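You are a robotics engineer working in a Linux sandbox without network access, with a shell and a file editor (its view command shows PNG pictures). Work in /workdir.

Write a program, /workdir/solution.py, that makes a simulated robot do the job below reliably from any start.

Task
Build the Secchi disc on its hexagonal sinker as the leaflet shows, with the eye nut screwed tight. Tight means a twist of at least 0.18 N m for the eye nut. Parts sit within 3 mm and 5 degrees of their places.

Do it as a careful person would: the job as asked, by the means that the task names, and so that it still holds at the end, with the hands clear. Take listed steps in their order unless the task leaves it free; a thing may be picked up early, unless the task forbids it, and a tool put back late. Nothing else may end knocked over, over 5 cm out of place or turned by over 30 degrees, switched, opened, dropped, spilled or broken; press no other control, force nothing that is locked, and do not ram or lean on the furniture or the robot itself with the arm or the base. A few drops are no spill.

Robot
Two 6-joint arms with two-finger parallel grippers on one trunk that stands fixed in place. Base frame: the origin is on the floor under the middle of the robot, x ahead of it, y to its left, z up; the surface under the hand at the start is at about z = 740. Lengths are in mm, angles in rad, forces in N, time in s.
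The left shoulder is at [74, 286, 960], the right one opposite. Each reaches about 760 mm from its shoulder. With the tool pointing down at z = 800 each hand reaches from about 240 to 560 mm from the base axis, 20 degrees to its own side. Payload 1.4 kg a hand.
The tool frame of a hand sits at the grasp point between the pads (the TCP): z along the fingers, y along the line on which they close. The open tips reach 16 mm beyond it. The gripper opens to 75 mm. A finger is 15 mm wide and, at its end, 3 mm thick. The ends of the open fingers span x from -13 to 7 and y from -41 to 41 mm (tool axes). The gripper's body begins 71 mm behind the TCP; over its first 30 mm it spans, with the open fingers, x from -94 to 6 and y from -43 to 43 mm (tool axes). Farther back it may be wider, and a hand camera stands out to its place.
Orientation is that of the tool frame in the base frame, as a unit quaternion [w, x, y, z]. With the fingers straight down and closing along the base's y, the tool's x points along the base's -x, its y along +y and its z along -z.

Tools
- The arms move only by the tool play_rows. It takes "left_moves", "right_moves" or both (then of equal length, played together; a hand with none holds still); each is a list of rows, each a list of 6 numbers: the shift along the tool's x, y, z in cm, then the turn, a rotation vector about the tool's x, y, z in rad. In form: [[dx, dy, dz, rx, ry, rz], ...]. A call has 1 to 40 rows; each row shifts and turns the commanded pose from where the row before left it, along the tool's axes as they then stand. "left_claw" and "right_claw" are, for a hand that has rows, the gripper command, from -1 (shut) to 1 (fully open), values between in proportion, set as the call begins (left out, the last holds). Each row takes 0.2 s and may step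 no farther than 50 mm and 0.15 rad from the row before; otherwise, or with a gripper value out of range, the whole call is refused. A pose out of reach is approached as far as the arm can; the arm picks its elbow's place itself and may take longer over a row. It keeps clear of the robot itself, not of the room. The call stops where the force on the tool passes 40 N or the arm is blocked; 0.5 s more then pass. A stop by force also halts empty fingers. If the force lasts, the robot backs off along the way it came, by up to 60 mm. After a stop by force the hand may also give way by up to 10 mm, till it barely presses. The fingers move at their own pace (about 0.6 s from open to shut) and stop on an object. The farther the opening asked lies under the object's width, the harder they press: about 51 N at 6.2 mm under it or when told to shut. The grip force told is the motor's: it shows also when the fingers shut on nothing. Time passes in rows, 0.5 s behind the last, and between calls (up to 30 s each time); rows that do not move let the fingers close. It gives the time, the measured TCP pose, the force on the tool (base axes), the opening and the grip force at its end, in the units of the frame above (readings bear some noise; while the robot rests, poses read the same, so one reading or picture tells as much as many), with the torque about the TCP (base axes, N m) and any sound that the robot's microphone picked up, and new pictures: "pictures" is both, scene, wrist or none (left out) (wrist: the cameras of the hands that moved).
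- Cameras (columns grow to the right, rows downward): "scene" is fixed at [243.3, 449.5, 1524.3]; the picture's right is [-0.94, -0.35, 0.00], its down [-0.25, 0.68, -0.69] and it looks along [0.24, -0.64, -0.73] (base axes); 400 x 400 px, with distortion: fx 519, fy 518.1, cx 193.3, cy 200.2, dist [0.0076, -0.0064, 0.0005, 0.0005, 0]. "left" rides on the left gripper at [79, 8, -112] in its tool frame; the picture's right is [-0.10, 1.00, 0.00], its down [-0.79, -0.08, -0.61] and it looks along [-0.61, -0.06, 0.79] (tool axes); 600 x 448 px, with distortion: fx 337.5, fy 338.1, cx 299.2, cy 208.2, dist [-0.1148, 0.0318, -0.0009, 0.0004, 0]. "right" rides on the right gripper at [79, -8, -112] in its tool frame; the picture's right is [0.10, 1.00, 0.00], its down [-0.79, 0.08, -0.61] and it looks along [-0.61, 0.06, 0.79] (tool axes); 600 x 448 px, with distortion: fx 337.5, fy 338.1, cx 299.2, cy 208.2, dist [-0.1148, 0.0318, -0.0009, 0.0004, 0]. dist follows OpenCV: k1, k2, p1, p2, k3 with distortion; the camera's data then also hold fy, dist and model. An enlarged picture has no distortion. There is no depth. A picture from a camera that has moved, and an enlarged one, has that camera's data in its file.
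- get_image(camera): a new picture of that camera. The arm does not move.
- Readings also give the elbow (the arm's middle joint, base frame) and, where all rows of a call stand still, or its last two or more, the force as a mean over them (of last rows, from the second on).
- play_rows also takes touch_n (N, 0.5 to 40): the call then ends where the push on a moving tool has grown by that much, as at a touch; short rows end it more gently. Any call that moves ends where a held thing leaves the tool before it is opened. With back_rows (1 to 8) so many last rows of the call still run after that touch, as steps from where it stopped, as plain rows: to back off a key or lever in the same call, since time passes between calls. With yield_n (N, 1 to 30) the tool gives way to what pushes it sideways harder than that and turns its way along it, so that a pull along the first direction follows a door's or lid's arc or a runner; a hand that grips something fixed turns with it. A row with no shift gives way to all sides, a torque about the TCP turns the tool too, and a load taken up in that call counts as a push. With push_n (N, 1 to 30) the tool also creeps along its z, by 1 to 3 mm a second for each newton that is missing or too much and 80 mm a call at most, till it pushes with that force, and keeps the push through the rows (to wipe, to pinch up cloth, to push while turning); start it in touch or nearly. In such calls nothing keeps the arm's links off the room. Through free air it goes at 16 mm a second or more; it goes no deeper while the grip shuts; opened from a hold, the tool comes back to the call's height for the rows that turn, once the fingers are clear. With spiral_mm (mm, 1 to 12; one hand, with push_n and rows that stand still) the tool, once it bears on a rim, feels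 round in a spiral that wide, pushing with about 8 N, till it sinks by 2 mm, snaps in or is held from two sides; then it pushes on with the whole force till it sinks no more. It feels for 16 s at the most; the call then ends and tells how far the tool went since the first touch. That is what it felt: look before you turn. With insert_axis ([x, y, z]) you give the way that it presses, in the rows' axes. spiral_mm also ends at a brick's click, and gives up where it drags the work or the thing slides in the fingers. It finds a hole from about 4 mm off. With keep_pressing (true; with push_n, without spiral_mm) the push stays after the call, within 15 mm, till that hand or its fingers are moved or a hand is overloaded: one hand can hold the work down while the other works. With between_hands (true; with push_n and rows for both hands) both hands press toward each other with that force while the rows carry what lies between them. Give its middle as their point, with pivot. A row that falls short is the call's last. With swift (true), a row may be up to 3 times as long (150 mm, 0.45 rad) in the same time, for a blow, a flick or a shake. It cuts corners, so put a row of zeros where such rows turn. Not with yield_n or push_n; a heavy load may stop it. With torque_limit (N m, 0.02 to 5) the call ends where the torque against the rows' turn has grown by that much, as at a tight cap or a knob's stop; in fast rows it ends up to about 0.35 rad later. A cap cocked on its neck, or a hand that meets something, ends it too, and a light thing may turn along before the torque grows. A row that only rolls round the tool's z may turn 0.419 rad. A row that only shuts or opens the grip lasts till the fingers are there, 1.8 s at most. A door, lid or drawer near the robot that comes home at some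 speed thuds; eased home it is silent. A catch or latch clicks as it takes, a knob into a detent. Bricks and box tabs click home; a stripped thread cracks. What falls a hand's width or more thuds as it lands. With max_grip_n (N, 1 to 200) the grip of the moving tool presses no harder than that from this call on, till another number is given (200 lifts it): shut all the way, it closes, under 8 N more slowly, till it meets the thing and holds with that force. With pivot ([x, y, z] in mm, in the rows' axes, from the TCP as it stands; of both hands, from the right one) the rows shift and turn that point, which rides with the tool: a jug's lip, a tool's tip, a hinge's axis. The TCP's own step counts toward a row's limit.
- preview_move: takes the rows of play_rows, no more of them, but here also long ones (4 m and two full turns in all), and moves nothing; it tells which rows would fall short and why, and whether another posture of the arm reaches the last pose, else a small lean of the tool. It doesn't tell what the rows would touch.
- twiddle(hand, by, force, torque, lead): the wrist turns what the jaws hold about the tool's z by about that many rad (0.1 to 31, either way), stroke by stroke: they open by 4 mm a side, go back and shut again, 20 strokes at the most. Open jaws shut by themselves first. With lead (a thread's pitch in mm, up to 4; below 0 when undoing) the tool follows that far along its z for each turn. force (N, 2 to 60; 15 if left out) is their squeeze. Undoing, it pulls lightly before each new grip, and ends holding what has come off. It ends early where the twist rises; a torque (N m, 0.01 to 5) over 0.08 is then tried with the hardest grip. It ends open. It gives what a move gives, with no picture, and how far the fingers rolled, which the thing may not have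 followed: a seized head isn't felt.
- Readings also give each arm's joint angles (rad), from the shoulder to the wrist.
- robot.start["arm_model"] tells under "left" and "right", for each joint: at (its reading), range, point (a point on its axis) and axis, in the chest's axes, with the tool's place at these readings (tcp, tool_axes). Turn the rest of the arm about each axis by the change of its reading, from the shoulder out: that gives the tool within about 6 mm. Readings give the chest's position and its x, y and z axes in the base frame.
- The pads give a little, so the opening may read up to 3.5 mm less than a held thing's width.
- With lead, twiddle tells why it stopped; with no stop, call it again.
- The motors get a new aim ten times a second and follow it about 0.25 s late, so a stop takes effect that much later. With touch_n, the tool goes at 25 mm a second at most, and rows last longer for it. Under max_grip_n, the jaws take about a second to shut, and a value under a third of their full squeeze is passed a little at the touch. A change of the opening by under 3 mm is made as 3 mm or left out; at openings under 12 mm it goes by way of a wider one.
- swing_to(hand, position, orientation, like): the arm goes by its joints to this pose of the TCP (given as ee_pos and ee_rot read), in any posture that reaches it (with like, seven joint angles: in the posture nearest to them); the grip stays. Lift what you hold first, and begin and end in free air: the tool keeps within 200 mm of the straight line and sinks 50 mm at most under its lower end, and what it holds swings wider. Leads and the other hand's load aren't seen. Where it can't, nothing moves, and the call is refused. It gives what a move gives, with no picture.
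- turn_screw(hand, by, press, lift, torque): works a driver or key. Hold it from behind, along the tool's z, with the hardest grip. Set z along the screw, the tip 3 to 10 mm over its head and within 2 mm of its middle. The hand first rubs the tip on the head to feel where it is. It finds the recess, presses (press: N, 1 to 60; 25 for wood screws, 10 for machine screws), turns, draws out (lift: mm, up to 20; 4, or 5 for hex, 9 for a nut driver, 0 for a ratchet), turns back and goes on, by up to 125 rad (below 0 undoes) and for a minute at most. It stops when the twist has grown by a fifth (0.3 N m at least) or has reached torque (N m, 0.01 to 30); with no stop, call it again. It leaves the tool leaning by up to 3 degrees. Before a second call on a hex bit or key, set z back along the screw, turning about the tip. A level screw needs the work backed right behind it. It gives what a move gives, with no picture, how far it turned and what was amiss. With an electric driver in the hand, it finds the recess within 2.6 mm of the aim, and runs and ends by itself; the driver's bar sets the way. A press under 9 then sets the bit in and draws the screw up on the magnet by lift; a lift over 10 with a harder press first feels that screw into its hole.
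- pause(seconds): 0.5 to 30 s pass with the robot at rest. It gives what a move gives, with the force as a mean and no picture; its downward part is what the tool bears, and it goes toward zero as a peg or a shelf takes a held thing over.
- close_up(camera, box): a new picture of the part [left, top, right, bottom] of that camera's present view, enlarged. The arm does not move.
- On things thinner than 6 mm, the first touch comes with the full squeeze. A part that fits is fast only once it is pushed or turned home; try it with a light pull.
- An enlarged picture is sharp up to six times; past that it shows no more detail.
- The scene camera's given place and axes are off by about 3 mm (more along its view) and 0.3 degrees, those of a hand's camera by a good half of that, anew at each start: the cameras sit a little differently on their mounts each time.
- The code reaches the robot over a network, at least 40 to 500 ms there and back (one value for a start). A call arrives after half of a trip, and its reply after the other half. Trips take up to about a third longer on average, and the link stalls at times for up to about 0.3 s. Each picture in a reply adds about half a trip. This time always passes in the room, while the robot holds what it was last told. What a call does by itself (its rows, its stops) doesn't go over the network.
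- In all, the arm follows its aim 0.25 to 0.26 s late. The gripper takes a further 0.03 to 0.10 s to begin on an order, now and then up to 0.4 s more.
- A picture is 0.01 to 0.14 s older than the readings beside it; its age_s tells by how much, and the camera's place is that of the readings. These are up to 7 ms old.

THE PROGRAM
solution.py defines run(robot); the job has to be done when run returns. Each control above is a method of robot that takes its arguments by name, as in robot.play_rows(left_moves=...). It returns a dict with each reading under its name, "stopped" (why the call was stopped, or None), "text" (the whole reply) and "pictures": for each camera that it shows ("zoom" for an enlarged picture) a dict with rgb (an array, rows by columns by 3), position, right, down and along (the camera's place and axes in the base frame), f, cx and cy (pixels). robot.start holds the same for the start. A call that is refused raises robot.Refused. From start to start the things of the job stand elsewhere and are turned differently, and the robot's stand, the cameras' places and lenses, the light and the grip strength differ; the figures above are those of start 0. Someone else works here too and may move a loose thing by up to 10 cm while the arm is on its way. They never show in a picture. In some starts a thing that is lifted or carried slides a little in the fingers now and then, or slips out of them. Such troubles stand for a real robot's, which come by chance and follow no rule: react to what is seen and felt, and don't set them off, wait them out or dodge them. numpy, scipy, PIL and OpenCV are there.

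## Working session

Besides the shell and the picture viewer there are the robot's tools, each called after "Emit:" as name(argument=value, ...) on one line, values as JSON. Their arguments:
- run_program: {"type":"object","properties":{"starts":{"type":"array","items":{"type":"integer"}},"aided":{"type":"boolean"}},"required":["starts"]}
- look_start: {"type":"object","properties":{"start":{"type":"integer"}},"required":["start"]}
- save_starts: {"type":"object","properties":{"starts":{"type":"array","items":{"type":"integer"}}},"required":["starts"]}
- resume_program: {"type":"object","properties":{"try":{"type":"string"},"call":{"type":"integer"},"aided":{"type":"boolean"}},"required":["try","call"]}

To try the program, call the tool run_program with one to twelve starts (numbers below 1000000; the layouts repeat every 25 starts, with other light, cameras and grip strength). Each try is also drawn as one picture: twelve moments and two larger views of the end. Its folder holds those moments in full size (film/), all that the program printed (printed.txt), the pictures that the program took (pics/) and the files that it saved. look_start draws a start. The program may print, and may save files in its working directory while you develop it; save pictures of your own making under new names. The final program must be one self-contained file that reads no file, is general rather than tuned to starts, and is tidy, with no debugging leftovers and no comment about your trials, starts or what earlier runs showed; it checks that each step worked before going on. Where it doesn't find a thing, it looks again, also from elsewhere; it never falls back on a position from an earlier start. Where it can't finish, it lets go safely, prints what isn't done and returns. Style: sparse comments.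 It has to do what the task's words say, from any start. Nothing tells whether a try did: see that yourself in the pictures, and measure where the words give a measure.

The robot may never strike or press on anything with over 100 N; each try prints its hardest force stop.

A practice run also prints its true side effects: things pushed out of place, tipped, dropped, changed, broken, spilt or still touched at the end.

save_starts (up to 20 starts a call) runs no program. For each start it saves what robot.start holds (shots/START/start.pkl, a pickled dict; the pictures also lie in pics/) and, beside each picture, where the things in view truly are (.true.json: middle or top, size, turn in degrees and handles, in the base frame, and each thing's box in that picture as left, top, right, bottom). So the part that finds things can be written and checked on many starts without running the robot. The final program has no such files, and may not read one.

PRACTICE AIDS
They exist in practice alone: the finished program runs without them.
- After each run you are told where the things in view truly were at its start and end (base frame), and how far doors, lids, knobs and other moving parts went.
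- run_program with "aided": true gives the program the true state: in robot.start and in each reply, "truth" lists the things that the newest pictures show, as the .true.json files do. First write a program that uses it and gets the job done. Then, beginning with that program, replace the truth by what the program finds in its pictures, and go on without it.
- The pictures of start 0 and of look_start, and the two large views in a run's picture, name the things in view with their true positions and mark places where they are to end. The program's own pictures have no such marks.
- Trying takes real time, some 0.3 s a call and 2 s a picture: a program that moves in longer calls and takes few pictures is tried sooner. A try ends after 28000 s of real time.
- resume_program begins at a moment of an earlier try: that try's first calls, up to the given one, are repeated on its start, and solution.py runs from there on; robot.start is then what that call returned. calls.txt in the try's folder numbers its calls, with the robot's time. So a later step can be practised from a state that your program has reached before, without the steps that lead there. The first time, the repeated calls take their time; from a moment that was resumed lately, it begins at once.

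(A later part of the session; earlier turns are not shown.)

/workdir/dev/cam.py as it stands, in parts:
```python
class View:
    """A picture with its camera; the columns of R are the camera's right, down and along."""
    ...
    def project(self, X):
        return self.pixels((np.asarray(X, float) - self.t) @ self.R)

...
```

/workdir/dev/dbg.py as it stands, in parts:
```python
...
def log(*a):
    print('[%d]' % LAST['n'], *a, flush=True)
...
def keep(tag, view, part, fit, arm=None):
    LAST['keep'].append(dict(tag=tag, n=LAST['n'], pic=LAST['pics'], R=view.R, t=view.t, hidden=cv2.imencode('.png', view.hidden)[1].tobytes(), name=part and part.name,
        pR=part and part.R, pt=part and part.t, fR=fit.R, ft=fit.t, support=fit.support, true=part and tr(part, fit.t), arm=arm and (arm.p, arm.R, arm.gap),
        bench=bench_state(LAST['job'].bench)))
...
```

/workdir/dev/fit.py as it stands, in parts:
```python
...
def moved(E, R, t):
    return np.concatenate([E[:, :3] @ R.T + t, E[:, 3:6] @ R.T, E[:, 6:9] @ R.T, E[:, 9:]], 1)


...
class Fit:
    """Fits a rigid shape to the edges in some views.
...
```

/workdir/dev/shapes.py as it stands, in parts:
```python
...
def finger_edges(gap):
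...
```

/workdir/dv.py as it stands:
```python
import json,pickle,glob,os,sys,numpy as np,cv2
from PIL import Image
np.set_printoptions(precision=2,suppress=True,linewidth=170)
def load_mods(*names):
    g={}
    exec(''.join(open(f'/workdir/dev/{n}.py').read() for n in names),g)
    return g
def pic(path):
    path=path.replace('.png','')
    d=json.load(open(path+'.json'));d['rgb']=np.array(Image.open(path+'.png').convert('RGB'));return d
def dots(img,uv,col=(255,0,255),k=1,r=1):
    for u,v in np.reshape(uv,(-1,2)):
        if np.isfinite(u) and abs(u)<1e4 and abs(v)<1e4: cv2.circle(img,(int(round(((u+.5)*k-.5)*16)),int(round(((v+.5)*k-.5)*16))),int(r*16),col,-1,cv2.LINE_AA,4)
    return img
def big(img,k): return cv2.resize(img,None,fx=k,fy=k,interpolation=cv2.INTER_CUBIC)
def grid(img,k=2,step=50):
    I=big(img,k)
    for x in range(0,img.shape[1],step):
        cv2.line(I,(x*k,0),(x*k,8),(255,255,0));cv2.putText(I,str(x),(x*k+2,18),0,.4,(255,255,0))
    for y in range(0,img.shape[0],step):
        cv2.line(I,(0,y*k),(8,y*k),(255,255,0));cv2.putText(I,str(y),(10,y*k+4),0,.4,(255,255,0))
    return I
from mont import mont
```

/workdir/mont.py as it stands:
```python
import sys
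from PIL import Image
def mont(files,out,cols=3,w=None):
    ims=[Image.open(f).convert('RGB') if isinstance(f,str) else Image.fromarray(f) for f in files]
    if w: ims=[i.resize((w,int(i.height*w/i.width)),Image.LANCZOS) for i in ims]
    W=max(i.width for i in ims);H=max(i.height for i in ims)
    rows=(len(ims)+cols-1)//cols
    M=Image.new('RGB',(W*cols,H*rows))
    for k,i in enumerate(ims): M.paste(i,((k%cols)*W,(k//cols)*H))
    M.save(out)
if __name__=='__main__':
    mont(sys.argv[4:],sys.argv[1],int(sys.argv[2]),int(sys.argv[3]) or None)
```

```bash
cd /workdir && for s in 130 133; do echo == $s; grep -v '\] \(down\|turn\|cal\|travel\|stroke\|miss\|mount\)' runs/019_start$s/printed.txt | cut -c1-190 | awk '!/held (cushion|collar|disc)/ && !/measure (cushion|collar|disc)/ && !/grasp (cushion|collar|disc)/' | head -150; done
```

```text
== 130
[6] spot cushion [ 0.59 81.31  0.  ] (0.98, array([ 4.28, 81.29,  4.36]), array([-0.02, -0.  ,  1.  ]))
[7] spot cushion [-74.51 -82.71   0.  ] (0.98, array([-63.5 , -81.82,   3.14]), array([-0.02,  0.  ,  1.  ]))
[8] spot collar [ -14.85 -224.88   -8.  ] (0.89, array([ -14.22, -226.13,    0.79]), array([-0.01, -0.34,  0.94]))
[9] spot eye nut [-90.32 269.05   0.  ] (0.16, array([-80.44, 245.85,   6.95]), array([ 0.66, -0.72, -0.22]))
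[12] spot eye nut [  88.48 -242.59   -8.  ] (0.72, array([  92.6 , -255.33,   -0.67]), array([ 0.94, -0.27, -0.23]))
[18] STEP [] board [542.0, 80.0, 757.0] -90.0 cpu 6
[35] gap 30.8 17.3 [ 2.39 -0.31  0.56] [-4.3  0.6 -0.1]
[56] try [0. 0.] [-0.26  0.23] [-1.    0.8  69.43]
[71] STEP ['cushion'] board [542.0, 80.0, 757.0] -90.0 cpu 7
[88] gap 31.9 17.2 [ 0.92 -0.72  0.26] [ 2.6 -2.   1.8]
[99] aside cushion [-164.64  -79.9    -4.43] [-0.  0.  1.] [ 0.29  0.1  -0.45] ERR [ 0.4 -0.9 -0.4] yaw 86.0 tilt 1
[104] STEP ['cushion'] board [542.0, 80.0, 757.0] -90.0 cpu 8
[122] gap 27.0 59.0 [-1.61 -0.95  0.1 ] [-3.3  0.9  1. ]
[156] try [0. 0.] [0.88 0.44] [-0.55 -0.4  79.41]
[170] STEP ['cushion', 'disc'] board [542.0, 80.0, 757.0] -90.0 cpu 11
[185] gap 31.9 16.0 [ 1.01 -2.05  1.06] [-0.9  0.9  0.1]
[203] try [0. 0.] [-0.38 -0.45] [ 0.55  0.59 79.03]
[214] STEP ['cushion', 'disc', 'cushion'] board [542.0, 80.0, 757.0] -90.0 cpu 13
[230] gap 29.0 25.7 [ 2.67  0.33 -0.45] [-1.2  0.9  1.1]
[257] try [0. 0.] [-0.27  0.16] [ 0.54  1.26 85.5 ]
[268] try [-1.25 -0.83] [-1.45 -0.8 ] [-0.29 -0.25 77.89]
[276] STEP ['cushion', 'disc', 'cushion', 'collar'] board [542.0, 80.0, 757.0] -90.0 cpu 15
[276] grasp eye nut right 2.0 [  86.86 -251.71    9.13] -0.73 0.75 49.5
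[280] measure eye nut 0.82 107 [  91.89 -256.12   -1.17] [ 0.93 -0.27 -0.24] 73.0 ERR [-0.2 -1.4 -0.6] yaw 73.0 tilt 104
[280] grasp eye nut right 3.2 [  86.21 -252.41    8.78] -0.72 0.75 49.5
[284] measure eye nut 0.87 94 [  92.37 -255.7    -0.98] [ 0.95 -0.23 -0.23] 74.7 ERR [ 0.2 -1.2 -0.5] yaw 73.0 tilt 104
[290] measure eye nut 0.94 94 [  92.29 -256.09   -1.1 ] [ 0.94 -0.23 -0.24] 74.9 ERR [ 0.2 -1.6 -0.6] yaw 73.0 tilt 104
[291] gap 33.5 28.4 [ 0.59 -0.1  -0.18] [0.8 0.7 0.1]
[294] held eye nut 0.89 86 [ 1.5   0.07 12.33] [-0.51  0.33  0.79] 33.5 [  93.61 -256.32   43.37] ERR [ 0.5 -1.8 -0.1] yaw 75.0 tilt 103
[303] aside eye nut [ -13.76 -305.85   -0.26] [-0.22  0.94 -0.24] [ 1.19 -0.85  0.57] ERR [-1.3  0.  -0.7] yaw -168.0 tilt 103
[307] measure eye nut 0.88 102 [ -12.97 -305.93   -0.45] [-0.21  0.95 -0.24] -168.7 ERR [-0.6 -1.1  0.1] yaw -169.0 tilt 104
[307] STEP ['cushion', 'disc', 'cushion', 'collar'] board [542.0, 80.0, 757.0] -90.0 cpu 15
[307] grasp eye nut right 14.2 [ -13.43 -299.11   11.05] -1.44 0.75 49.5
[313] measure eye nut 0.82 144 [ -13.61 -305.65   -0.61] [-0.22  0.95 -0.23] -168.5 ERR [-1.2 -0.8 -0.1] yaw -169.0 tilt 104
[313] grasp eye nut right 13.3 [ -13.95 -298.79   11.5 ] -1.44 0.75 49.5
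[317] measure eye nut 0.9 145 [ -13.62 -305.52   -0.61] [-0.22  0.95 -0.23] -168.5 ERR [-1.2 -0.7 -0.1] yaw -169.0 tilt 104
[322] measure eye nut 0.87 145 [ -13.66 -304.37   -0.54] [-0.22  0.95 -0.23] -168.4 ERR [-1.2  0.5 -0.1] yaw -169.0 tilt 104
[323] gap 34.9 28.2 [-0.28 -1.22 -1.19] [-2.4 -0.3  1.3]
[326] held eye nut 0.74 137 [ 2.78 -0.38 12.31] [ 0.87 -0.   -0.5 ] 34.9 [ -12.56 -305.95   46.75] ERR [-1.1 -0.1  1.2] yaw -168.0 tilt 104
[338] aside eye nut [ -38.07 -303.97   27.59] [0.04 0.17 0.98] [1.85 0.9  2.58] ERR [-1.3 -1.1  2.2] yaw 175.0 tilt 11
[343] measure eye nut 0.85 110 [ -37.83 -312.13   23.21] [ 0. -0.  1.] -2.8 ERR [ 0.1 -1.1 -0.3] yaw 178.0 tilt 0
[343] STEP ['cushion', 'disc', 'cushion', 'collar'] board [542.0, 80.0, 757.0] -90.0 cpu 17
[343] grasp eye nut right 33.4 [ -38.13 -318.91   29.01] 1.5 0.75 49.5
[349] measure eye nut 0.87 141 [ -38.34 -312.29   23.64] [-0.   -0.02  1.  ] -2.6 ERR [-0.3 -1.2  0.1] yaw 178.0 tilt 0
[349] grasp eye nut right 34.0 [ -38.64 -319.07   29.43] 1.5 0.75 49.5
[352] measure eye nut 0.91 141 [ -38.2  -312.24   23.17] [-0.   -0.03  1.  ] -2.1 ERR [-0.2 -1.1 -0.3] yaw 178.0 tilt 0
[359] measure eye nut 0.91 143 [ -38.12 -312.61   23.19] [ 0.   -0.03  1.  ] -1.6 ERR [-0.1 -1.4 -0.3] yaw 178.0 tilt 0
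[360] gap 34.9 27.4 [-0.74  0.21 -0.73] [-0.2  1.1 -0.4]
[363] held eye nut 0.91 133 [-0.93 -1.1   8.35] [-0.66  0.   -0.75] 34.9 [ -37.94 -313.86   67.16] ERR [-0.9 -1.7 -0.3] yaw 178.0 tilt 0
[368] held eye nut 0.89 131 [-0.83 -0.56  8.4 ] [-0.66 -0.   -0.75] 34.9 [ -4.45   0.64 133.19] ERR [-0.6 -0.4 -0.3] yaw 125.0 tilt 3
[380] held eye nut 0.83 132 [-1.37 -0.56  7.95] [-0.66 -0.   -0.75] 34.9 [ -1.27   0.06 124.41] ERR [-1.2 -1.  -0.1] yaw 124.0 tilt 2
[385] held eye nut 0.88 132 [-0.67  0.48  7.87] [-0.66 -0.01 -0.75] 34.9 [ -1.63   1.33 122.19] ERR [-1.7  0.3 -0.3] yaw 124.0 tilt 2
[397] held eye nut 0.91 131 [-1.08 -0.66  8.42] [-0.66 -0.01 -0.75] 34.9 [  1.55  -0.6  122.8 ] ERR [-1.5 -0.6  0.3] yaw 124.0 tilt 2
[407] held eye nut 0.88 132 [-0.83 -1.03  8.25] [-0.65 -0.   -0.76] 34.9 [  0.09  -0.25 113.46] ERR [-0.8 -1.2 -1. ] yaw 124.0 tilt 1
[407] try [0. 0.] [ 1.42 -0.57] [ 0.73  0.05 82.46]
[414] measure eye nut 0.92 143 [ -0.89  -0.89 114.19] [-0.02 -0.01  1.  ] -55.4 ERR [-0.8 -0.8  0.7] yaw 124.0 tilt 0
[414] STEP ['cushion', 'disc', 'cushion', 'collar', 'eye nut'] board [542.0, 80.0, 757.0] -90.0 cpu 18
[414] sweep left [ 6.05  0.85  0.65 -1.67]
[639] STOPPED stopped in row 1 (left hand): the held thing left the tool; the commanded pose is now the measured one
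[668] measure eye nut 0.45 143 [ -0.66   0.18 106.48] [-0.03  0.01  1.  ] 27.6 ERR [-0.4  0.1 -0. ] yaw 82.0 tilt 0
Trying again: the eye nut is not on the stud
[669] STEP ['cushion', 'disc', 'cushion', 'collar'] board [542.0, 80.0, 757.0] -90.0 cpu 21
[672] on stud eye nut 0.75 [ -0.33  -0.43 106.51]
[672] STEP ['cushion', 'disc', 'cushion', 'collar', 'eye nut'] board [542.0, 80.0, 757.0] -90.0 cpu 21
[672] sweep left [ 6.05  0.85  0.65 -1.67]
[688] measure eye nut 0.48 144 [ -0.5    0.12 106.29] [-0.03  0.01  1.  ] 35.2 ERR [-0.3  0.1 -0.2] yaw 81.0 tilt 0
Trying again: the eye nut is not on the stud
[689] STEP ['cushion', 'disc', 'cushion', 'collar'] board [542.0, 80.0, 757.0] -90.0 cpu 23
[692] on stud eye nut 0.8 [ -0.31  -0.3  106.83]
[692] STEP ['cushion', 'disc', 'cushion', 'collar', 'eye nut'] board [542.0, 80.0, 757.0] -90.0 cpu 23
[692] sweep left [ 6.05  0.85  0.65 -1.67]
[709] measure eye nut 0.52 145 [ -1.33   0.29 107.13] [-0.04  0.02  1.  ] 42.3 ERR [-1.   0.2  0.6] yaw 80.0 tilt 0
Trying again: the eye nut is not on the stud
[710] STEP ['cushion', 'disc', 'cushion', 'collar'] board [542.0, 80.0, 757.0] -90.0 cpu 24
[713] on stud eye nut 0.76 [ -0.41  -0.24 106.82]
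[713] STEP ['cushion', 'disc', 'cushion', 'collar', 'eye nut'] board [542.0, 80.0, 757.0] -90.0 cpu 25
[713] sweep left [ 6.05  0.85  0.65 -1.67]
[728] measure eye nut 0.49 144 [ -0.54  -0.36 106.19] [-0.04 -0.    1.  ] 37.2 ERR [-0.3 -0.3 -0.3] yaw 79.0 tilt 0
Trying again: the eye nut is not on the stud
[729] STEP ['cushion', 'disc', 'cushion', 'collar'] board [542.0, 80.0, 757.0] -90.0 cpu 26
[732] on stud eye nut 0.74 [ -0.33  -0.01 106.84]
[733] spot eye nut [ 53.36 -48.9   44.  ] (0.42, array([ 79.97, -47.61,  50.05]), array([ 0.82, -0.53, -0.22]))
[737] on stud eye nut 0.84 [  0.22  -0.32 105.19]
[737] STEP ['cushion', 'disc', 'cushion', 'collar', 'eye nut'] board [542.0, 80.0, 757.0] -90.0 cpu 26
[737] sweep left [ 6.05  0.85  0.66 -1.66]
[754] measure eye nut 0.52 145 [ -1.08   0.39 106.93] [-0.05  0.02  1.  ] 38.3 ERR [-0.8  0.2  0.4] yaw 79.0 tilt 0
Trying again: the eye nut is not on the stud
[755] STEP ['cushion', 'disc', 'cushion', 'collar'] board [542.0, 80.0, 757.0] -90.0 cpu 27
[758] on stud eye nut 0.77 [ -0.51  -0.99 106.94]
[758] STEP ['cushion', 'disc', 'cushion', 'collar', 'eye nut'] board [542.0, 80.0, 757.0] -90.0 cpu 28
[758] sweep left [ 6.05  0.85  0.65 -1.67]
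[775] measure eye nut 0.48 144 [ -0.41   0.03 106.47] [-0.02  0.01  1.  ] 33.6 ERR [-0.3 -0.  -0. ] yaw 77.0 tilt 0
Trying again: the eye nut is not on the stud
[776] STEP ['cushion', 'disc', 'cushion', 'collar'] board [542.0, 80.0, 757.0] -90.0 cpu 29
[779] on stud eye nut 0.76 [ -0.41  -0.61 106.49]
[779] STEP ['cushion', 'disc', 'cushion', 'collar', 'eye nut'] board [542.0, 80.0, 757.0] -90.0 cpu 29
[779] sweep left [ 6.05  0.85  0.66 -1.66]
[797] measure eye nut 0.52 145 [ -1.03   0.19 107.06] [-0.04  0.02  1.  ] 42.1 ERR [-0.8  0.1  0.6] yaw 76.0 tilt 0
Trying again: the eye nut is not on the stud
[798] STEP ['cushion', 'disc', 'cushion', 'collar'] board [542.0, 80.0, 757.0] -90.0 cpu 30
[801] on stud eye nut 0.79 [ -0.36  -0.55 106.47]
[801] STEP ['cushion', 'disc', 'cushion', 'collar', 'eye nut'] board [542.0, 80.0, 757.0] -90.0 cpu 30
[801] sweep left [ 6.05  0.85  0.66 -1.66]
[820] measure eye nut 0.54 145 [ -1.37   0.11 106.83] [-0.05  0.01  1.  ] 40.5 ERR [-1.1  0.   0.3] yaw 76.0 tilt 0
Trying again: the eye nut is not on the stud
[821] STEP ['cushion', 'disc', 'cushion', 'collar'] board [542.0, 80.0, 757.0] -90.0 cpu 31
[824] on stud eye nut 0.78 [ -0.01  -0.34 106.46]
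[824] STEP ['cushion', 'disc', 'cushion', 'collar', 'eye nut'] board [542.0, 80.0, 757.0] -90.0 cpu 32
[824] sweep left [ 6.05  0.85  0.66 -1.66]
[840] measure eye nut 0.52 145 [ -1.21   0.31 106.96] [-0.05  0.02  1.  ] 37.7 ERR [-0.9  0.2  0.5] yaw 75.0 tilt 0
Trying again: the eye nut is not on the stud
[841] STEP ['cushion', 'disc', 'cushion', 'collar'] board [542.0, 80.0, 757.0] -90.0 cpu 33
[844] on stud eye nut 0.78 [ -0.09  -0.46 106.53]
[844] STEP ['cushion', 'disc', 'cushion', 'collar', 'eye nut'] board [542.0, 80.0, 757.0] -90.0 cpu 33
[844] sweep left [ 6.05  0.85  0.66 -1.66]
[859] measure eye nut 0.5 143 [ -1.33   0.2  107.34] [-0.04  0.01  1.  ] 43.6 ERR [-1.1  0.1  0.8] yaw 75.0 tilt 0
Trying again: the eye nut is not on the stud
[860] STEP ['cushion', 'disc', 'cushion', 'collar'] board [542.0, 80.0, 757.0] -90.0 cpu 34
[863] on stud eye nut 0.76 [ -0.79  -1.48 106.72]
[863] STEP ['cushion', 'disc', 'cushion', 'collar', 'eye nut'] board [542.0, 80.0, 757.0] -90.0 cpu 34
[863] sweep left [ 6.05  0.85  0.66 -1.66]
[879] measure eye nut 0.51 145 [ -1.13   0.34 107.13] [-0.04  0.02  1.  ] 39.1 ERR [-0.9  0.2  0.6] yaw 75.0 tilt 0
Trying again: the eye nut is not on the stud
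[880] STEP ['cushion', 'disc', 'cushion', 'collar'] board [542.0, 80.0, 757.0] -90.0 cpu 35
[883] on stud eye nut 0.77 [ -0.1   -0.34 106.65]
[883] STEP ['cushion', 'disc', 'cushion', 'collar', 'eye nut'] board [542.0, 80.0, 757.0] -90.0 cpu 36
[883] sweep left [ 6.05  0.85  0.66 -1.66]
[902] measure eye nut 0.48 145 [ -1.    -0.43 106.75] [-0.05 -0.01  1.  ] 46.9 ERR [-0.7 -0.3  0.3] yaw 74.0 tilt 0
Trying again: the eye nut is not on the stud
[903] STEP ['cushion', 'disc', 'cushion', 'collar'] board [542.0, 80.0, 757.0] -90.0 cpu 37
[906] on stud eye nut 0.8 [ -0.29  -0.35 106.57]
[906] STEP ['cushion', 'disc', 'cushion', 'collar', 'eye nut'] board [542.0, 80.0, 757.0] -90.0 cpu 37
[906] sweep left [ 6.05  0.85  0.66 -1.66]
[924] measure eye nut 0.5 145 [ -1.17   0.42 107.09] [-0.04  0.02  1.  ] 36.1 ERR [-0.9  0.3  0.6] yaw 74.0 tilt 0
Trying again: the eye nut is not on the stud
[925] STEP ['cushion', 'disc', 'cushion', 'collar'] board [542.0, 80.0, 757.0] -90.0 cpu 38
[928] on stud eye nut 0.81 [ -0.1   -0.31 106.6 ]
[928] STEP ['cushion', 'disc', 'cushion', 'collar', 'eye nut'] board [542.0, 80.0, 757.0] -90.0 cpu 39
[928] sweep left [ 6.05  0.85  0.66 -1.66]
[944] measure eye nut 0.5 144 [ -0.92   0.02 106.62] [-0.03  0.02  1.  ] 37.2 ERR [-0.7 -0.1  0.1] yaw 72.0 tilt 0
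Trying again: the eye nut is not on the stud
[945] STEP ['cushion', 'disc', 'cushion', 'collar'] board [542.0, 80.0, 757.0] -90.0 cpu 40
[948] on stud eye nut 0.81 [  0.02   0.03 106.82]
[948] STEP ['cushion', 'disc', 'cushion', 'collar', 'eye nut'] board [542.0, 80.0, 757.0] -90.0 cpu 40
[948] sweep left [ 6.05  0.85  0.66 -1.66]
[964] measure eye nut 0.49 144 [ -1.35   0.   106.88] [-0.05  0.01  1.  ] 35.7 ERR [-1.1 -0.1  0.4] yaw 69.0 tilt 0
Trying again: the eye nut is not on the stud
[965] STEP ['cushion', 'disc', 'cushion', 'collar'] board [542.0, 80.0, 757.0] -90.0 cpu 41
[968] on stud eye nut 0.81 [ -0.29  -0.15 106.72]
[968] STEP ['cushion', 'disc', 'cushion', 'collar', 'eye nut'] board [542.0, 80.0, 757.0] -90.0 cpu 41
== 133
[6] spot cushion [  83.62 -232.57   -8.  ] (0.78, array([  86.53, -237.65,   -4.37]), array([-0.01,  0.  ,  1.  ]))
[7] spot cushion [-18.5   61.24   0.  ] (1.0, array([-0.22, 59.24,  3.83]), array([-0.02,  0.  ,  1.  ]))
[8] spot collar [  17.08 -201.64    0.  ] (0.95, array([  23.93, -211.92,    2.51]), array([0., 0., 1.]))
[15] spot eye nut [ -64.11 -225.46   -8.  ] (0.59, array([ -72.04, -215.69,    1.  ]), array([-0.78,  0.61, -0.15]))
[16] spot eye nut [-75.8 137.2   0. ] (0.12, array([-94.67, 150.57,   7.52]), array([ 0.17,  0.96, -0.23]))
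[19] spot eye nut [ 223.71 -278.09   -8.  ] (0.26, array([ 236.05, -269.93,   -1.52]), array([ 0.75, -0.61, -0.27]))
[19] STEP [] board [492.0, -70.0, 757.0] -90.0 cpu 6
[22] spot eye nut [ -64.79 -220.29   -8.  ] (0.53, array([ -71.19, -215.79,   -0.78]), array([-0.75, -0.65, -0.13]))
[23] spot eye nut [ 37.32 113.6    0.  ] (0.17, array([ 43.45, 135.2 ,  30.89]), array([ 0.03, -0.03,  1.  ]))
[26] spot eye nut [ -56.53 -219.67   -8.  ] (0.55, array([ -70.93, -217.01,   -1.52]), array([-0.79,  0.6 , -0.11]))
[27] spot eye nut [-51.58 120.95   0.  ] (0.04, array([-37.83, 123.88,   7.17]), array([-0.91,  0.34, -0.23]))
[30] spot eye nut [ -61.82 -229.04   -8.  ] (0.58, array([ -72.17, -215.84,    1.62]), array([-0.77,  0.62, -0.16]))
[31] spot eye nut [-76.05 136.27   0.  ] (0.13, array([-93.45, 149.71,   7.17]), array([ 0.32,  0.9 , -0.28]))
[36] spot eye nut [ -66.64 -218.99   -8.  ] (0.49, array([ -73.51, -216.97,   24.17]), array([-0.04, -0.05,  1.  ]))
[39] spot eye nut [-84.4  149.69   0.  ] (0.11, array([-99.77, 154.84,   7.33]), array([ 0.03,  0.96, -0.29]))
[45] spot eye nut [ 222.76 -290.41   -8.  ] (0.33, array([ 250.14, -313.49,   -0.16]), array([ 0.25, -0.94, -0.23]))
[49] spot eye nut [ -62.99 -221.27   -8.  ] (0.62, array([ -71.28, -217.07,   -1.12]), array([-0.8 ,  0.59, -0.08]))
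[64] gap 31.6 15.6 [ 0.55  1.46 -0.06] [ 7.3  2.4 -1. ]
[88] try [0. 0.] [0.07 0.23] [ 0.83  0.7  86.09]
[116] try [-1.39 -0.57] [-2.32 -0.67] [-1.76  1.65 78.39]
[131] STEP ['cushion'] board [492.0, -70.0, 757.0] -90.0 cpu 10
[151] gap 27.3 54.4 [ 0.84  0.01 -1.31] [-0.7 -0.5  0.7]
[174] try [0. 0.] [ 0.37 -0.15] [-0.18  0.55 80.26]
[188] STEP ['cushion', 'disc'] board [492.0, -70.0, 757.0] -90.0 cpu 13
[202] gap 32.2 16.5 [ 0.39 -0.48 -0.85] [-9.9 -1.2  0.2]
[221] try [0. 0.] [-0.25 -0.25] [ 1.21 -1.29 80.05]
[233] STEP ['cushion', 'disc', 'cushion'] board [492.0, -70.0, 757.0] -90.0 cpu 14
[249] gap 27.8 26.2 [-0.83  1.02 -0.47] [-1.4 -0.7  0.6]
[275] try [0. 0.] [0.54 0.83] [ 0.98  0.16 78.96]
[285] STEP ['cushion', 'disc', 'cushion', 'collar'] board [492.0, -70.0, 757.0] -90.0 cpu 16
Trying again: there is no way to take the eye nut
[286] STEP ['cushion', 'disc', 'cushion', 'collar'] board [492.0, -70.0, 757.0] -90.0 cpu 16
[289] spot eye nut [ -64.57 -222.12   -8.  ] (0.57, array([ -71.22, -215.45,   -0.2 ]), array([-0.76, -0.64, -0.1 ]))
[292] spot eye nut [ -62.74 -222.29   -8.  ] (0.55, array([ -70.89, -215.52,    0.3 ]), array([-0.76, -0.64, -0.07]))
[295] spot eye nut [ -61.42 -212.39    0.  ] (0.61, array([ -73.72, -213.8 ,    5.78]), array([-0.78,  0.6 , -0.16]))
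[295] grasp eye nut right 29.5 [ -79.08 -209.64   16.71] -0.57 0.75 49.5
[299] measure eye nut 0.35 144 [ -72.16 -215.62    5.91] [-0.79  0.59 -0.16] -127.0 ERR [1.  0.5 3. ] yaw -127.0 tilt 89
[303] spot eye nut [ -62.49 -224.17   -8.  ] (0.55, array([ -71.17, -215.49,   -0.33]), array([-0.77, -0.63, -0.09]))
[306] spot eye nut [ -62.74 -222.3    -8.  ] (0.55, array([ -72.5 , -216.85,   23.31]), array([-0.12,  0.03,  0.99]))
[309] spot eye nut [ -59.44 -214.37    0.  ] (0.55, array([ -73.46, -214.03,    5.3 ]), array([-0.79,  0.6 , -0.15]))
[312] spot eye nut [ -59.83 -229.04   -8.  ] (0.66, array([ -72.32, -215.42,    1.9 ]), array([-0.77,  0.62, -0.14]))
Trying again: there is no way to take the eye nut
[313] STEP ['cushion', 'disc', 'cushion', 'collar'] board [492.0, -70.0, 757.0] -90.0 cpu 18
Trying again: there is no way to take the collar
[319] STEP ['cushion', 'disc', 'cushion'] board [492.0, -70.0, 757.0] -90.0 cpu 19
[323] on stud collar 0.75 [ 0.28  0.49 71.91]
[326] on stud collar 0.73 [ 0.2   0.35 71.03]
[327] spot eye nut [ -62.8 -222.3   -8. ] (0.53, array([ -69.52, -216.09,   20.93]), array([-0.  , -0.01,  1.  ]))
[330] on stud collar 0.76 [-0.2   0.21 71.69]
[331] spot eye nut [ -59.43 -214.37    0.  ] (0.56, array([ -73.73, -213.67,    5.95]), array([-0.78,  0.6 , -0.15]))
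[331] STEP ['cushion', 'disc', 'cushion', 'collar'] board [492.0, -70.0, 757.0] -90.0 cpu 20
[334] spot eye nut [ -62.55 -224.16   -8.  ] (0.72, array([ -71.05, -215.25,   -0.68]), array([-0.78,  0.62, -0.1 ]))
Trying again: there is no way to take the eye nut
[335] STEP ['cushion', 'disc', 'cushion', 'collar'] board [492.0, -70.0, 757.0] -90.0 cpu 20
[338] spot eye nut [ -62.53 -224.16   -8.  ] (0.57, array([ -70.96, -215.3 ,   -0.76]), array([-0.78, -0.62, -0.1 ]))
[341] spot eye nut [ -62.76 -222.3    -8.  ] (0.57, array([ -72.  , -216.61,   23.02]), array([-0.09,  0.04,  0.99]))
[344] spot eye nut [ -61.4  -212.38    0.  ] (0.58, array([ -73.96, -213.82,    5.42]), array([-0.79,  0.6 , -0.15]))
[347] spot eye nut [ -59.83 -229.03   -8.  ] (0.61, array([ -71.91, -216.27,    0.18]), array([-0.79,  0.6 , -0.14]))
[347] grasp eye nut right 22.3 [ -77.16 -211.71   12.71] -0.84 0.75 49.5
[351] measure eye nut 0.52 143 [ -72.3  -215.15    1.46] [-0.79  0.6  -0.09] -126.4 ERR [ 0.8  0.9 -2. ] yaw -127.0 tilt 89
[355] spot eye nut [ -62.54 -224.17   -8.  ] (0.57, array([ -72.74, -217.67,   25.67]), array([-0.03,  0.  ,  1.  ]))
[358] spot eye nut [ -62.77 -222.3    -8.  ] (0.52, array([ -72.57, -216.65,   23.64]), array([-0.11,  0.04,  0.99]))
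[361] spot eye nut [ -59.42 -214.36    0.  ] (0.58, array([ -73.46, -214.05,    4.91]), array([-0.79,  0.6 , -0.14]))
[364] spot eye nut [ -61.85 -227.02   -8.  ] (0.61, array([ -72.26, -215.31,    1.49]), array([-0.77,  0.62, -0.14]))
Trying again: there is no way to take the eye nut
[365] STEP ['cushion', 'disc', 'cushion', 'collar'] board [492.0, -70.0, 757.0] -90.0 cpu 23
Trying again: there is no way to take the collar
[371] STEP ['cushion', 'disc', 'cushion'] board [492.0, -70.0, 757.0] -90.0 cpu 25
[375] on stud collar 0.74 [ 0.05  0.38 71.53]
[378] on stud collar 0.7 [ 0.24  0.2  70.89]
[379] spot eye nut [ -62.8  -222.31   -8.  ] (0.52, array([ -70.96, -215.57,   -0.8 ]), array([-0.4 ,  0.89, -0.21]))
[382] on stud collar 0.77 [-0.63 -0.1  72.3 ]
[383] spot eye nut [ -61.36 -210.43    0.  ] (0.61, array([ -73.7 , -213.84,    5.92]), array([-0.79,  0.6 , -0.15]))
[383] STEP ['cushion', 'disc', 'cushion', 'collar'] board [492.0, -70.0, 757.0] -90.0 cpu 25
[383] grasp eye nut right 30.9 [ -79.16 -209.81   16.4 ] -0.56 0.75 49.5
[387] measure eye nut 0.37 144 [ -72.82 -215.5     6.35] [-0.77  0.62 -0.16] -128.9 ERR [0.2 0.5 3.4] yaw -127.0 tilt 89
[391] spot eye nut [ -64.55 -222.15   -8.  ] (0.56, array([ -71.02, -215.47,   -0.28]), array([-0.78, -0.62, -0.07]))
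[394] spot eye nut [ -62.78 -220.26   -8.  ] (0.53, array([ -72.22, -216.59,   23.58]), array([-0.11,  0.04,  0.99]))
[397] spot eye nut [ -59.43 -214.35    0.  ] (0.58, array([ -73.47, -214.38,    4.96]), array([-0.79,  0.6 , -0.14]))
[400] spot eye nut [ -59.84 -229.03   -8.  ] (0.62, array([ -72.28, -215.48,    1.61]), array([-0.77,  0.62, -0.15]))
[400] grasp eye nut right 17.8 [ -75.18 -209.28   14.18] -1.18 0.75 49.5
[404] measure eye nut 0.66 144 [ -71.03 -217.48    1.75] [-0.82  0.57 -0.05] -124.7 ERR [ 2.3 -1.2 -1.9] yaw -127.0 tilt 89
Trying again: there is no way to take the eye nut
[405] STEP ['cushion', 'disc', 'cushion', 'collar'] board [492.0, -70.0, 757.0] -90.0 cpu 28
[409] spot eye nut [ -64.56 -222.13   -8.  ] (0.6, array([ -71.66, -215.57,    1.8 ]), array([-0.56,  0.82, -0.05]))
[409] grasp eye nut right -8.2 [ -72.27 -210.99   15.6 ] -1.48 0.5 43.5
[413] measure eye nut 0.54 143 [ -70.52 -216.85    2.82] [-0.57  0.82 -0.01] -145.4 ERR [ 1.2 -2.2 -1.1] yaw -127.0 tilt 89
[417] spot eye nut [ -62.53 -222.15   -8.  ] (0.74, array([ -71.07, -215.08,   -0.35]), array([-0.78,  0.62, -0.09]))
Trying again: there is no way to take the eye nut
[418] STEP ['cushion', 'disc', 'cushion', 'collar'] board [492.0, -70.0, 757.0] -90.0 cpu 29
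Trying again: there is no way to take the collar
[423] STEP ['cushion', 'disc', 'cushion'] board [492.0, -70.0, 757.0] -90.0 cpu 30
[427] on stud collar 0.77 [-0.24  0.18 72.07]
[427] STEP ['cushion', 'disc', 'cushion', 'collar'] board [492.0, -70.0, 757.0] -90.0 cpu 30
[430] spot eye nut [ -62.57 -222.15   -8.  ] (0.63, array([ -71.64, -215.5 ,    1.9 ]), array([-0.56,  0.83, -0.06]))
[430] grasp eye nut right -17.7 [ -72.27 -222.28   14.29] 1.69 0.75 49.5
[434] measure eye nut 0.68 141 [ -72.98 -215.84    3.92] [-0.68  0.74  0.02] -137.5 ERR [-0.6 -0.6 -0.2] yaw -127.0 tilt 89
[434] grasp eye nut right 28.9 [ -77.71 -210.98   16.08] -0.74 0.75 49.5
[440] measure eye nut 0.55 145 [ -71.97 -215.95    3.83] [-0.67  0.75  0.02] -138.3 ERR [ 0.4 -0.8 -0.3] yaw -127.0 tilt 89
[444] spot eye nut [ -66.56 -222.16   -8.  ] (0.6, array([ -71.61, -215.6 ,    1.58]), array([-0.54,  0.84, -0.06]))
[447] spot eye nut [ -62.77 -220.26   -8.  ] (0.57, array([ -71.06, -215.67,    1.13]), array([-0.51,  0.86, -0.09]))
[450] spot eye nut [ -59.44 -214.35    0.  ] (0.53, array([ -73.81, -213.43,    6.16]), array([-0.78,  0.6 , -0.17]))
[453] spot eye nut [ -59.82 -229.04   -8.  ] (0.67, array([ -72.31, -215.35,    1.56]), array([-0.77,  0.62, -0.14]))
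[453] grasp eye nut right 18.0 [ -75.27 -209.17   14.05] -1.18 0.75 49.5
[457] measure eye nut 0.63 144 [ -71.06 -217.4     1.57] [-0.82  0.57 -0.05] -124.9 ERR [ 2.3 -1.1 -2.1] yaw -127.0 tilt 89
Trying again: there is no way to take the eye nut
[458] STEP ['cushion', 'disc', 'cushion', 'collar'] board [492.0, -70.0, 757.0] -90.0 cpu 34
[462] spot eye nut [ -62.53 -222.13   -8.  ] (0.55, array([ -71.96, -217.72,   23.96]), array([-0.05,  0.  ,  1.  ]))
[465] spot eye nut [ -62.76 -220.28   -8.  ] (0.53, array([ -72.34, -216.47,   23.66]), array([-0.1 ,  0.05,  0.99]))
[468] spot eye nut [ -59.43 -214.37    0.  ] (0.58, array([ -73.82, -213.98,    5.2 ]), array([-0.79,  0.6 , -0.15]))
[471] spot eye nut [ -59.82 -229.04   -8.  ] (0.65, array([ -72.2 , -215.29,    1.52]), array([-0.77,  0.62, -0.15]))
Trying again: there is no way to take the eye nut
[472] STEP ['cushion', 'disc', 'cushion', 'collar'] board [492.0, -70.0, 757.0] -90.0 cpu 35
Trying again: there is no way to take the collar
[478] STEP ['cushion', 'disc', 'cushion'] board [492.0, -70.0, 757.0] -90.0 cpu 36
[482] on stud collar 0.7 [ 0.16  0.46 71.99]
[485] on stud collar 0.74 [ 0.29  0.44 71.03]
[486] spot eye nut [ -62.8  -222.31   -8.  ] (0.55, array([ -72.11, -216.78,   23.26]), array([-0.09,  0.03,  1.  ]))
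[489] on stud collar 0.78 [-0.27  0.17 71.73]
[490] spot eye nut [ -61.39 -210.43    0.  ] (0.58, array([ -73.49, -214.32,    4.95]), array([-0.81,  0.57, -0.14]))
[490] STEP ['cushion', 'disc', 'cushion', 'collar'] board [492.0, -70.0, 757.0] -90.0 cpu 37
[493] spot eye nut [ -64.57 -222.14   -8.  ] (0.55, array([ -71.2 , -215.43,   -0.03]), array([-0.77, -0.63, -0.08]))
[496] spot eye nut [ -64.81 -220.26   -8.  ] (0.53, array([ -69.34, -215.79,   21.01]), array([ 0., -0.,  1.]))
[499] spot eye nut [ -61.39 -212.4     0.  ] (0.59, array([ -73.76, -213.74,    5.91]), array([-0.79,  0.6 , -0.15]))
[502] spot eye nut [ -59.84 -229.05   -8.  ] (0.61, array([ -71.64, -215.72,    0.84]), array([-0.78,  0.62, -0.12]))
Trying again: there is no way to take the eye nut
[503] STEP ['cushion', 'disc', 'cushion', 'collar'] board [492.0, -70.0, 757.0] -90.0 cpu 38
[506] spot eye nut [ -64.57 -222.13   -8.  ] (0.62, array([ -71.7 , -215.42,    1.95]), array([-0.57,  0.82, -0.04]))
[506] grasp eye nut right -2.8 [ -72.25 -210.85   15.73] -1.47 0.5 49.5
[510] measure eye nut 0.54 143 [ -70.59 -217.98    2.45] [-0.63  0.78  0.  ] -141.3 ERR [ 1.5 -3.1 -1.6] yaw -127.0 tilt 89
[514] spot eye nut [ -64.54 -222.15   -8.  ] (0.49, array([ -70.82, -217.56,   21.58]), array([-0.08, -0.01,  1.  ]))
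[517] spot eye nut [ -62.75 -220.28   -8.  ] (0.56, array([ -72.26, -216.44,   23.42]), array([-0.1 ,  0.05,  0.99]))
[520] spot eye nut [ -61.39 -210.42    0.  ] (0.61, array([ -73.72, -213.66,    5.84]), array([-0.79,  0.6 , -0.15]))
[520] grasp eye nut right 31.0 [ -79.2  -209.65   16.26] -0.56 0.75 49.5
[524] measure eye nut 0.34 145 [ -72.76 -214.79    6.71] [-0.77  0.63 -0.13] -128.9 ERR [0.2 1.1 3.6] yaw -127.0 tilt 89
[528] spot eye nut [ -62.5  -224.19   -8.  ] (0.83, array([ -71.59, -215.43,    1.24]), array([-0.8 ,  0.61, -0.01]))
Trying again: there is no way to take the eye nut
[529] STEP ['cushion', 'disc', 'cushion', 'collar'] board [492.0, -70.0, 757.0] -90.0 cpu 41
Trying again: there is no way to take the collar
[535] STEP ['cushion', 'disc', 'cushion'] board [492.0, -70.0, 757.0] -90.0 cpu 42
[539] on stud collar 0.76 [ 0.01  0.36 71.61]
[539] STEP ['cushion', 'disc', 'cushion', 'collar'] board [492.0, -70.0, 757.0] -90.0 cpu 43
[542] spot eye nut [ -64.58 -222.15   -8.  ] (0.57, array([ -70.83, -215.58,   -0.95]), array([-0.87, -0.49, -0.09]))
[545] spot eye nut [ -62.77 -222.3    -8.  ] (0.51, array([ -72.34, -216.42,   23.91]), array([-0.1 ,  0.04,  0.99]))
[548] spot eye nut [ -59.42 -214.38    0.  ] (0.58, array([ -73.75, -213.49,    6.13]), array([-0.78,  0.6 , -0.16]))
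[551] spot eye nut [ -61.85 -229.04   -8.  ] (0.62, array([ -72.05, -215.49,    1.36]), array([-0.78,  0.61, -0.14]))
Trying again: there is no way to take the eye nut
[552] STEP ['cushion', 'disc', 'cushion', 'collar'] board [492.0, -70.0, 757.0] -90.0 cpu 44
[555] spot eye nut [ -64.54 -222.12   -8.  ] (0.53, array([ -71.49, -215.53,   -0.59]), array([-0.65, -0.76, -0.07]))
[558] spot eye nut [ -62.78 -220.27   -8.  ] (0.52, array([ -70.97, -217.18,   22.47]), array([-0.04,  0.03,  1.  ]))
```

```bash
cd /workdir && cat kp.py; ls runs/019_start126/pics | head -8; ls runs/019_start126/pics | wc -l; cat runs/019_start126/pics/$(ls runs/019_start126/pics | grep left.json | head -1); grep -h 'mount' runs/01[89]*/printed.txt
python3 - <<'E'
import pickle,numpy as np
np.set_printoptions(precision=2,suppress=True)
K=pickle.load(open('runs/019_start126/keep.pkl','rb'))
for k in K:
    if k['tag']=='held' and k['n']<430:
        p,R,g=k['arm']; print(k['n'],k['name'],(k['t']-p)@R,(k['ft']-p)@R,(k['ft']-k['t'])@k['R'])
L=pickle.load(open('runs/016_start123/log.pkl','rb'))
for t,r in L: print(t,[k for k in r.keys()][:30])
E
```

```text
# helpers for keep.pkl
from dv import *
def load_run(r,g):
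    K=pickle.load(open(f'/workdir/runs/{r}/keep.pkl','rb'))
    F=sorted(glob.glob(f'/workdir/runs/{r}/pics/*.png'),key=lambda f:(int(os.path.basename(f).split('_')[0]),f))
    for k in K: k['file']=F[min(k['pic']-1,len(F)-1)]
    return K
def view_of(k,g):
    v=g['View'](pic(k['file']));v.R,v.t=k['R'],k['t'];v.hidden=cv2.imdecode(np.frombuffer(k['hidden'],np.uint8),0);return v
def bench_of(k,g):
    B=g['Bench']();parts,stack=k['bench']
    for p,(pose,hand,Rt,steady) in zip(B.parts,parts):
        p.put(*Rt) if Rt else p.lose()
        p.steady=steady
    B.stack=[B.parts[i] for i in stack];return B
def part_of(k,B): return {'cushion':B.cushions[0],'collar':B.collar,'disc':B.disc,'eye nut':B.nut}[k['name']]
def draw(k,g,model=True):
    v=view_of(k,g);B=bench_of(k,g);I=v.rgb.copy()
    sh=B.landmarks if k['tag']=='cal' else part_of(k,B).edges
    E=g['moved'](sh((v.t-k['ft'])@k['fR']),k['fR'],k['ft']);E=E[v.sees(E[:,:3])]
    if model: dots(I,v.project(E[:,:3]),(0,255,255),r=1)
    cv2.putText(I,'%d %s %.2f'%(k['n'],k['tag'],k['support']),(5,20),0,.6,(255,0,255),2);return I
if __name__=='__main__':
    g=load_mods('kin','cam','fit','shapes','parts','arm','bench');K=load_run(sys.argv[1],g)
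    ns=[int(a) for a in sys.argv[2:]]
    mont([draw(k,g) for k in K if k['n'] in ns],'m.png',3)
000_left.json
000_left.png
000_right.json
000_right.png
000_scene.json
000_scene.png
005_left.json
005_left.png
352
{"position": [197.0, 449.9, 1116.2], "right": [0.0963, 0.9952, 0.0158], "down": [0.7865, -0.0858, 0.6115], "along": [0.61, -0.0465, -0.791], "f": 337.5, "cx": 299.2, "cy": 208.2, "fy": 338.1, "dist": [-0.1148, 0.0318, -0.0009, 0.0004, 0], "model": "radial", "age_s": 0.106}[0] mount left [-0.45  1.77  1.63] 0.73
[1] mount right [0.46 0.15 0.34] 0.9
[0] mount right [-0.09 -0.89  0.76] 0.92
[1] mount left [-0.13  0.67  2.09] 0.86
[0] mount right [-0.37  2.22  0.49] 0.94
[1] mount left [ 3.83 -1.82 -2.97] 0.86
[0] mount left [-0.63 -1.65 -1.43] 0.92
[1] mount right [-1.69  0.71 -0.32] 0.71
[0] mount left [-0.24  0.18 -1.83] 0.93
[1] mount right [-1.08  0.81  1.92] 0.83
[0] mount right [ 0.37 -1.52 -0.58] 0.93
[1] mount left [ 1.29 -1.13  0.6 ] 0.87
[0] mount right [-1.01  0.29  0.69] 0.93
[1] mount left [-4.14 -0.53 -0.27] 0.71
[0] mount left [-1.46 -2.76  2.58] 0.87
[1] mount right [ 1.05  0.44 -0.67] 0.85
37 cushion [  78.14   -5.68 -112.82] [ 2.65  0.81 12.13] [ -1.23 -16.66 145.17]
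41 cushion [  78.48   -8.24 -113.  ] [ 2.36 -2.25 12.13] [ -1.31 -16.71 145.62]
48 cushion [  78.46   -5.04 -112.97] [ 3.13  1.52 12.5 ] [ -1.32 -16.7  145.54]
60 cushion [  78.27   -6.17 -112.25] [ 2.74 -0.55 13.07] [ -1.3  -16.68 145.47]
68 cushion [  78.29   -6.09 -112.61] [ 2.83 -0.31 12.81] [ -1.34 -16.69 145.52]
73 cushion [  78.64   -6.6  -112.51] [ 3.06 -0.79 12.83] [ -1.33 -16.68 145.52]
81 cushion [  78.49   -6.01 -112.44] [ 2.86 -0.32 12.92] [ -1.32 -16.7  145.56]
117 eye nut [  78.85   -6.45 -112.64] [ 0.8   7.06 11.52] [  6.24 -13.69 146.5 ]
251 disc [  82.15    5.77 -114.59] [ 2.13 -0.22 12.26] [  2.03 -14.47 149.39]
308 disc [  82.61    6.62 -114.54] [ 3.19  0.67 11.8 ] [  1.98 -14.4  148.64]
312 disc [  82.22    5.77 -114.37] [ 2.72 -0.11 12.28] [  2.24 -14.39 148.93]
316 disc [  82.4     6.12 -114.24] [ 3.08  0.13 11.99] [  2.06 -14.37 148.49]
322 disc [  82.42    6.2  -114.31] [ 3.04  0.12 11.83] [  2.07 -14.42 148.45]
366 cushion [  78.36   -6.39 -112.12] [ 4.77 -0.25 14.29] [ -1.06 -18.91 145.17]
370 cushion [  78.35   -6.14 -112.58] [ 5.08 -0.07 13.19] [ -1.06 -18.79 144.45]
374 cushion [  78.55   -6.05 -112.58] [ 5.33 -0.27 12.92] [ -1.05 -18.75 144.19]
381 cushion [  78.32   -6.08 -112.36] [ 5.23 -0.22 13.2 ] [ -1.06 -18.74 144.18]
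389 cushion [  78.6    -6.45 -112.52] [ 5.97 -0.51 12.55] [ -1.05 -18.69 143.54]
396 cushion [  78.23   -6.14 -112.44] [ 5.58 -0.41 12.29] [ -1.05 -18.63 143.25]
401 cushion [  78.41   -6.3  -112.13] [ 5.72 -0.31 12.49] [ -1.05 -18.62 143.18]
408 cushion [  78.71   -6.4  -112.38] [ 6.16 -0.37 12.29] [ -1.07 -18.65 143.16]
413 cushion [  78.76   -5.67 -112.08] [ 6.2   0.21 12.63] [ -1.07 -18.67 143.18]
421 cushion [  78.34   -6.24 -112.57] [ 5.62 -0.37 12.13] [ -1.06 -18.67 143.26]
start ['stopped', 'text', 'time', 'left_ee_pos', 'left_ee_rot', 'left_force', 'left_ft_torque', 'left_finger_gap', 'left_gripper_force', 'left_joint angles', 'left_elbow', 'right_ee_pos', 'right_ee_rot', 'right_force', 'right_ft_torque', 'right_finger_gap', 'right_gripper_force', 'right_joint angles', 'right_elbow', 'chest position', 'chest axes', 'truth', 'pictures', 'arm_model']
scene ['stopped', 'text', 'taken', 'truth', 'pictures']
tile ['stopped', 'text', '1.95 times; it has an f, cx and cy of its own', 'truth', 'pictures']
tile ['stopped', 'text', '1.94 times; it has an f, cx and cy of its own', 'truth', 'pictures']
right ['stopped', 'text', 'taken', 'truth', 'pictures']
right ['stopped', 'text', 'taken', 'truth', 'pictures']
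left ['stopped', 'text', 'taken', 'truth', 'pictures']
```

```bash
cd /workdir && cat dv.py; cat > mt.py <<'E'
from dv import *
import json
g=load_mods('kin','cam','fit','shapes'); globals().update(g)
np.set_printoptions(precision=2,suppress=True)
def nominal(side):
    Rc=np.array([[-0.10*side,1,0],[-0.79,-0.08*side,-0.61],[-0.61,-0.06*side,0.79]]).T
    return Rc
S=pickle.load(open('shots/1/start.pkl','rb')) if os.path.exists('shots/1/start.pkl') else None
def camtool(name):
    w,x,y,z=S[name+'_ee_rot'];R=Rot.from_quat([x,y,z,w]).as_matrix();v=View(S['pictures'][name])
    return R.T@v.R,(v.t-np.array(S[name+'_ee_pos']))@R
if __name__=='__main__':
  run,name=sys.argv[1:3]
  Rc,tc=camtool(name);print(tc)
  ims=[]
  for f in sorted(glob.glob(f'runs/{run}/pics/*_{name}.png'))[:int(sys.argv[3])]:
    v=View(pic(f));v.R,v.t=Rc,tc
    fit=Fit([v],lambda e:finger_edges(75.1),np.eye(3),np.zeros(3),[1e-5]*3+[1.5]*3,(4,3,2,1,1))
    if fit.support>0.6:
        print(os.path.basename(f),-fit.t,round(fit.support,2),np.sqrt(np.diag(fit.cov))[3:])
        I=v.rgb.copy();E=moved(finger_edges(75.1),fit.R,fit.t);dots(I,v.project(E[:,:3]),(0,255,255),r=1);ims.append(I)
  mont(ims[:4],'m.png',2)
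E
python3 mt.py 019_start126 left 80; python3 mt.py 019_start137 left 30;  python3 mt.py 019_start126 left 12 >/dev/null
```

```text
import json,pickle,glob,os,sys,numpy as np,cv2
from PIL import Image
np.set_printoptions(precision=2,suppress=True,linewidth=170)
def load_mods(*names):
    g={}
    exec(''.join(open(f'/workdir/dev/{n}.py').read() for n in names),g)
    return g
def pic(path):
    path=path.replace('.png','')
    d=json.load(open(path+'.json'));d['rgb']=np.array(Image.open(path+'.png').convert('RGB'));return d
def dots(img,uv,col=(255,0,255),k=1,r=1):
    for u,v in np.reshape(uv,(-1,2)):
        if np.isfinite(u) and abs(u)<1e4 and abs(v)<1e4: cv2.circle(img,(int(round(((u+.5)*k-.5)*16)),int(round(((v+.5)*k-.5)*16))),int(r*16),col,-1,cv2.LINE_AA,4)
    return img
def big(img,k): return cv2.resize(img,None,fx=k,fy=k,interpolation=cv2.INTER_CUBIC)
def grid(img,k=2,step=50):
    I=big(img,k)
    for x in range(0,img.shape[1],step):
        cv2.line(I,(x*k,0),(x*k,8),(255,255,0));cv2.putText(I,str(x),(x*k+2,18),0,.4,(255,255,0))
    for y in range(0,img.shape[0],step):
        cv2.line(I,(0,y*k),(8,y*k),(255,255,0));cv2.putText(I,str(y),(10,y*k+4),0,.4,(255,255,0))
    return I
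from mont import mont
[  79.68    7.33 -112.01]
000_left.png [ 2.36 -2.11 -3.18] 0.94 [0.12 0.06 0.34]
005_left.png [ 2.27 -2.14 -3.09] 0.86 [0.13 0.06 0.36]
006_left.png [ 2.27 -2.13 -3.11] 0.86 [0.13 0.06 0.36]
013_left.png [ 2.4  -2.08 -3.38] 0.93 [0.12 0.06 0.33]
159_left.png [ 2.3  -2.11 -3.15] 0.96 [0.12 0.06 0.34]
161_left.png [ 2.29 -2.08 -3.05] 0.83 [0.14 0.06 0.38]
200_left.png [ 2.33 -2.09 -3.23] 0.88 [0.13 0.06 0.35]
229_left.png [ 2.32 -2.1  -3.18] 0.94 [0.13 0.06 0.36]
231_left.png [ 2.34 -2.07 -3.23] 0.78 [0.14 0.06 0.38]
257_left.png [ 2.32 -2.1  -3.21] 0.86 [0.13 0.06 0.35]
261_left.png [ 2.33 -2.09 -3.24] 0.95 [0.12 0.06 0.33]
263_left.png [ 2.35 -2.08 -3.28] 0.95 [0.12 0.06 0.33]
293_left.png [ 2.35 -2.09 -3.25] 0.87 [0.12 0.06 0.34]
318_left.png [ 2.4  -2.1  -3.39] 0.97 [0.12 0.06 0.34]
321_left.png [ 2.3  -2.14 -3.06] 0.82 [0.13 0.06 0.35]
375_left.png [ 2.48 -2.12 -3.31] 0.98 [0.12 0.06 0.34]
[  79.68    7.33 -112.01]
000_left.png [-3.6   0.13 -0.49] 0.72 [0.16 0.09 0.48]
005_left.png [-3.67  0.05 -0.21] 0.84 [0.14 0.07 0.41]
006_left.png [-3.66  0.06 -0.22] 0.85 [0.14 0.07 0.41]
013_left.png [-3.75  0.05 -0.09] 0.89 [0.13 0.07 0.39]
129_left.png [-3.63  0.06 -0.23] 0.86 [0.14 0.07 0.39]
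131_left.png [-3.68  0.06 -0.13] 0.88 [0.14 0.07 0.41]
202_left.png [-3.71  0.04 -0.13] 0.91 [0.13 0.07 0.38]
308_left.png [-3.62  0.07 -0.2 ] 0.91 [0.13 0.07 0.4 ]
```

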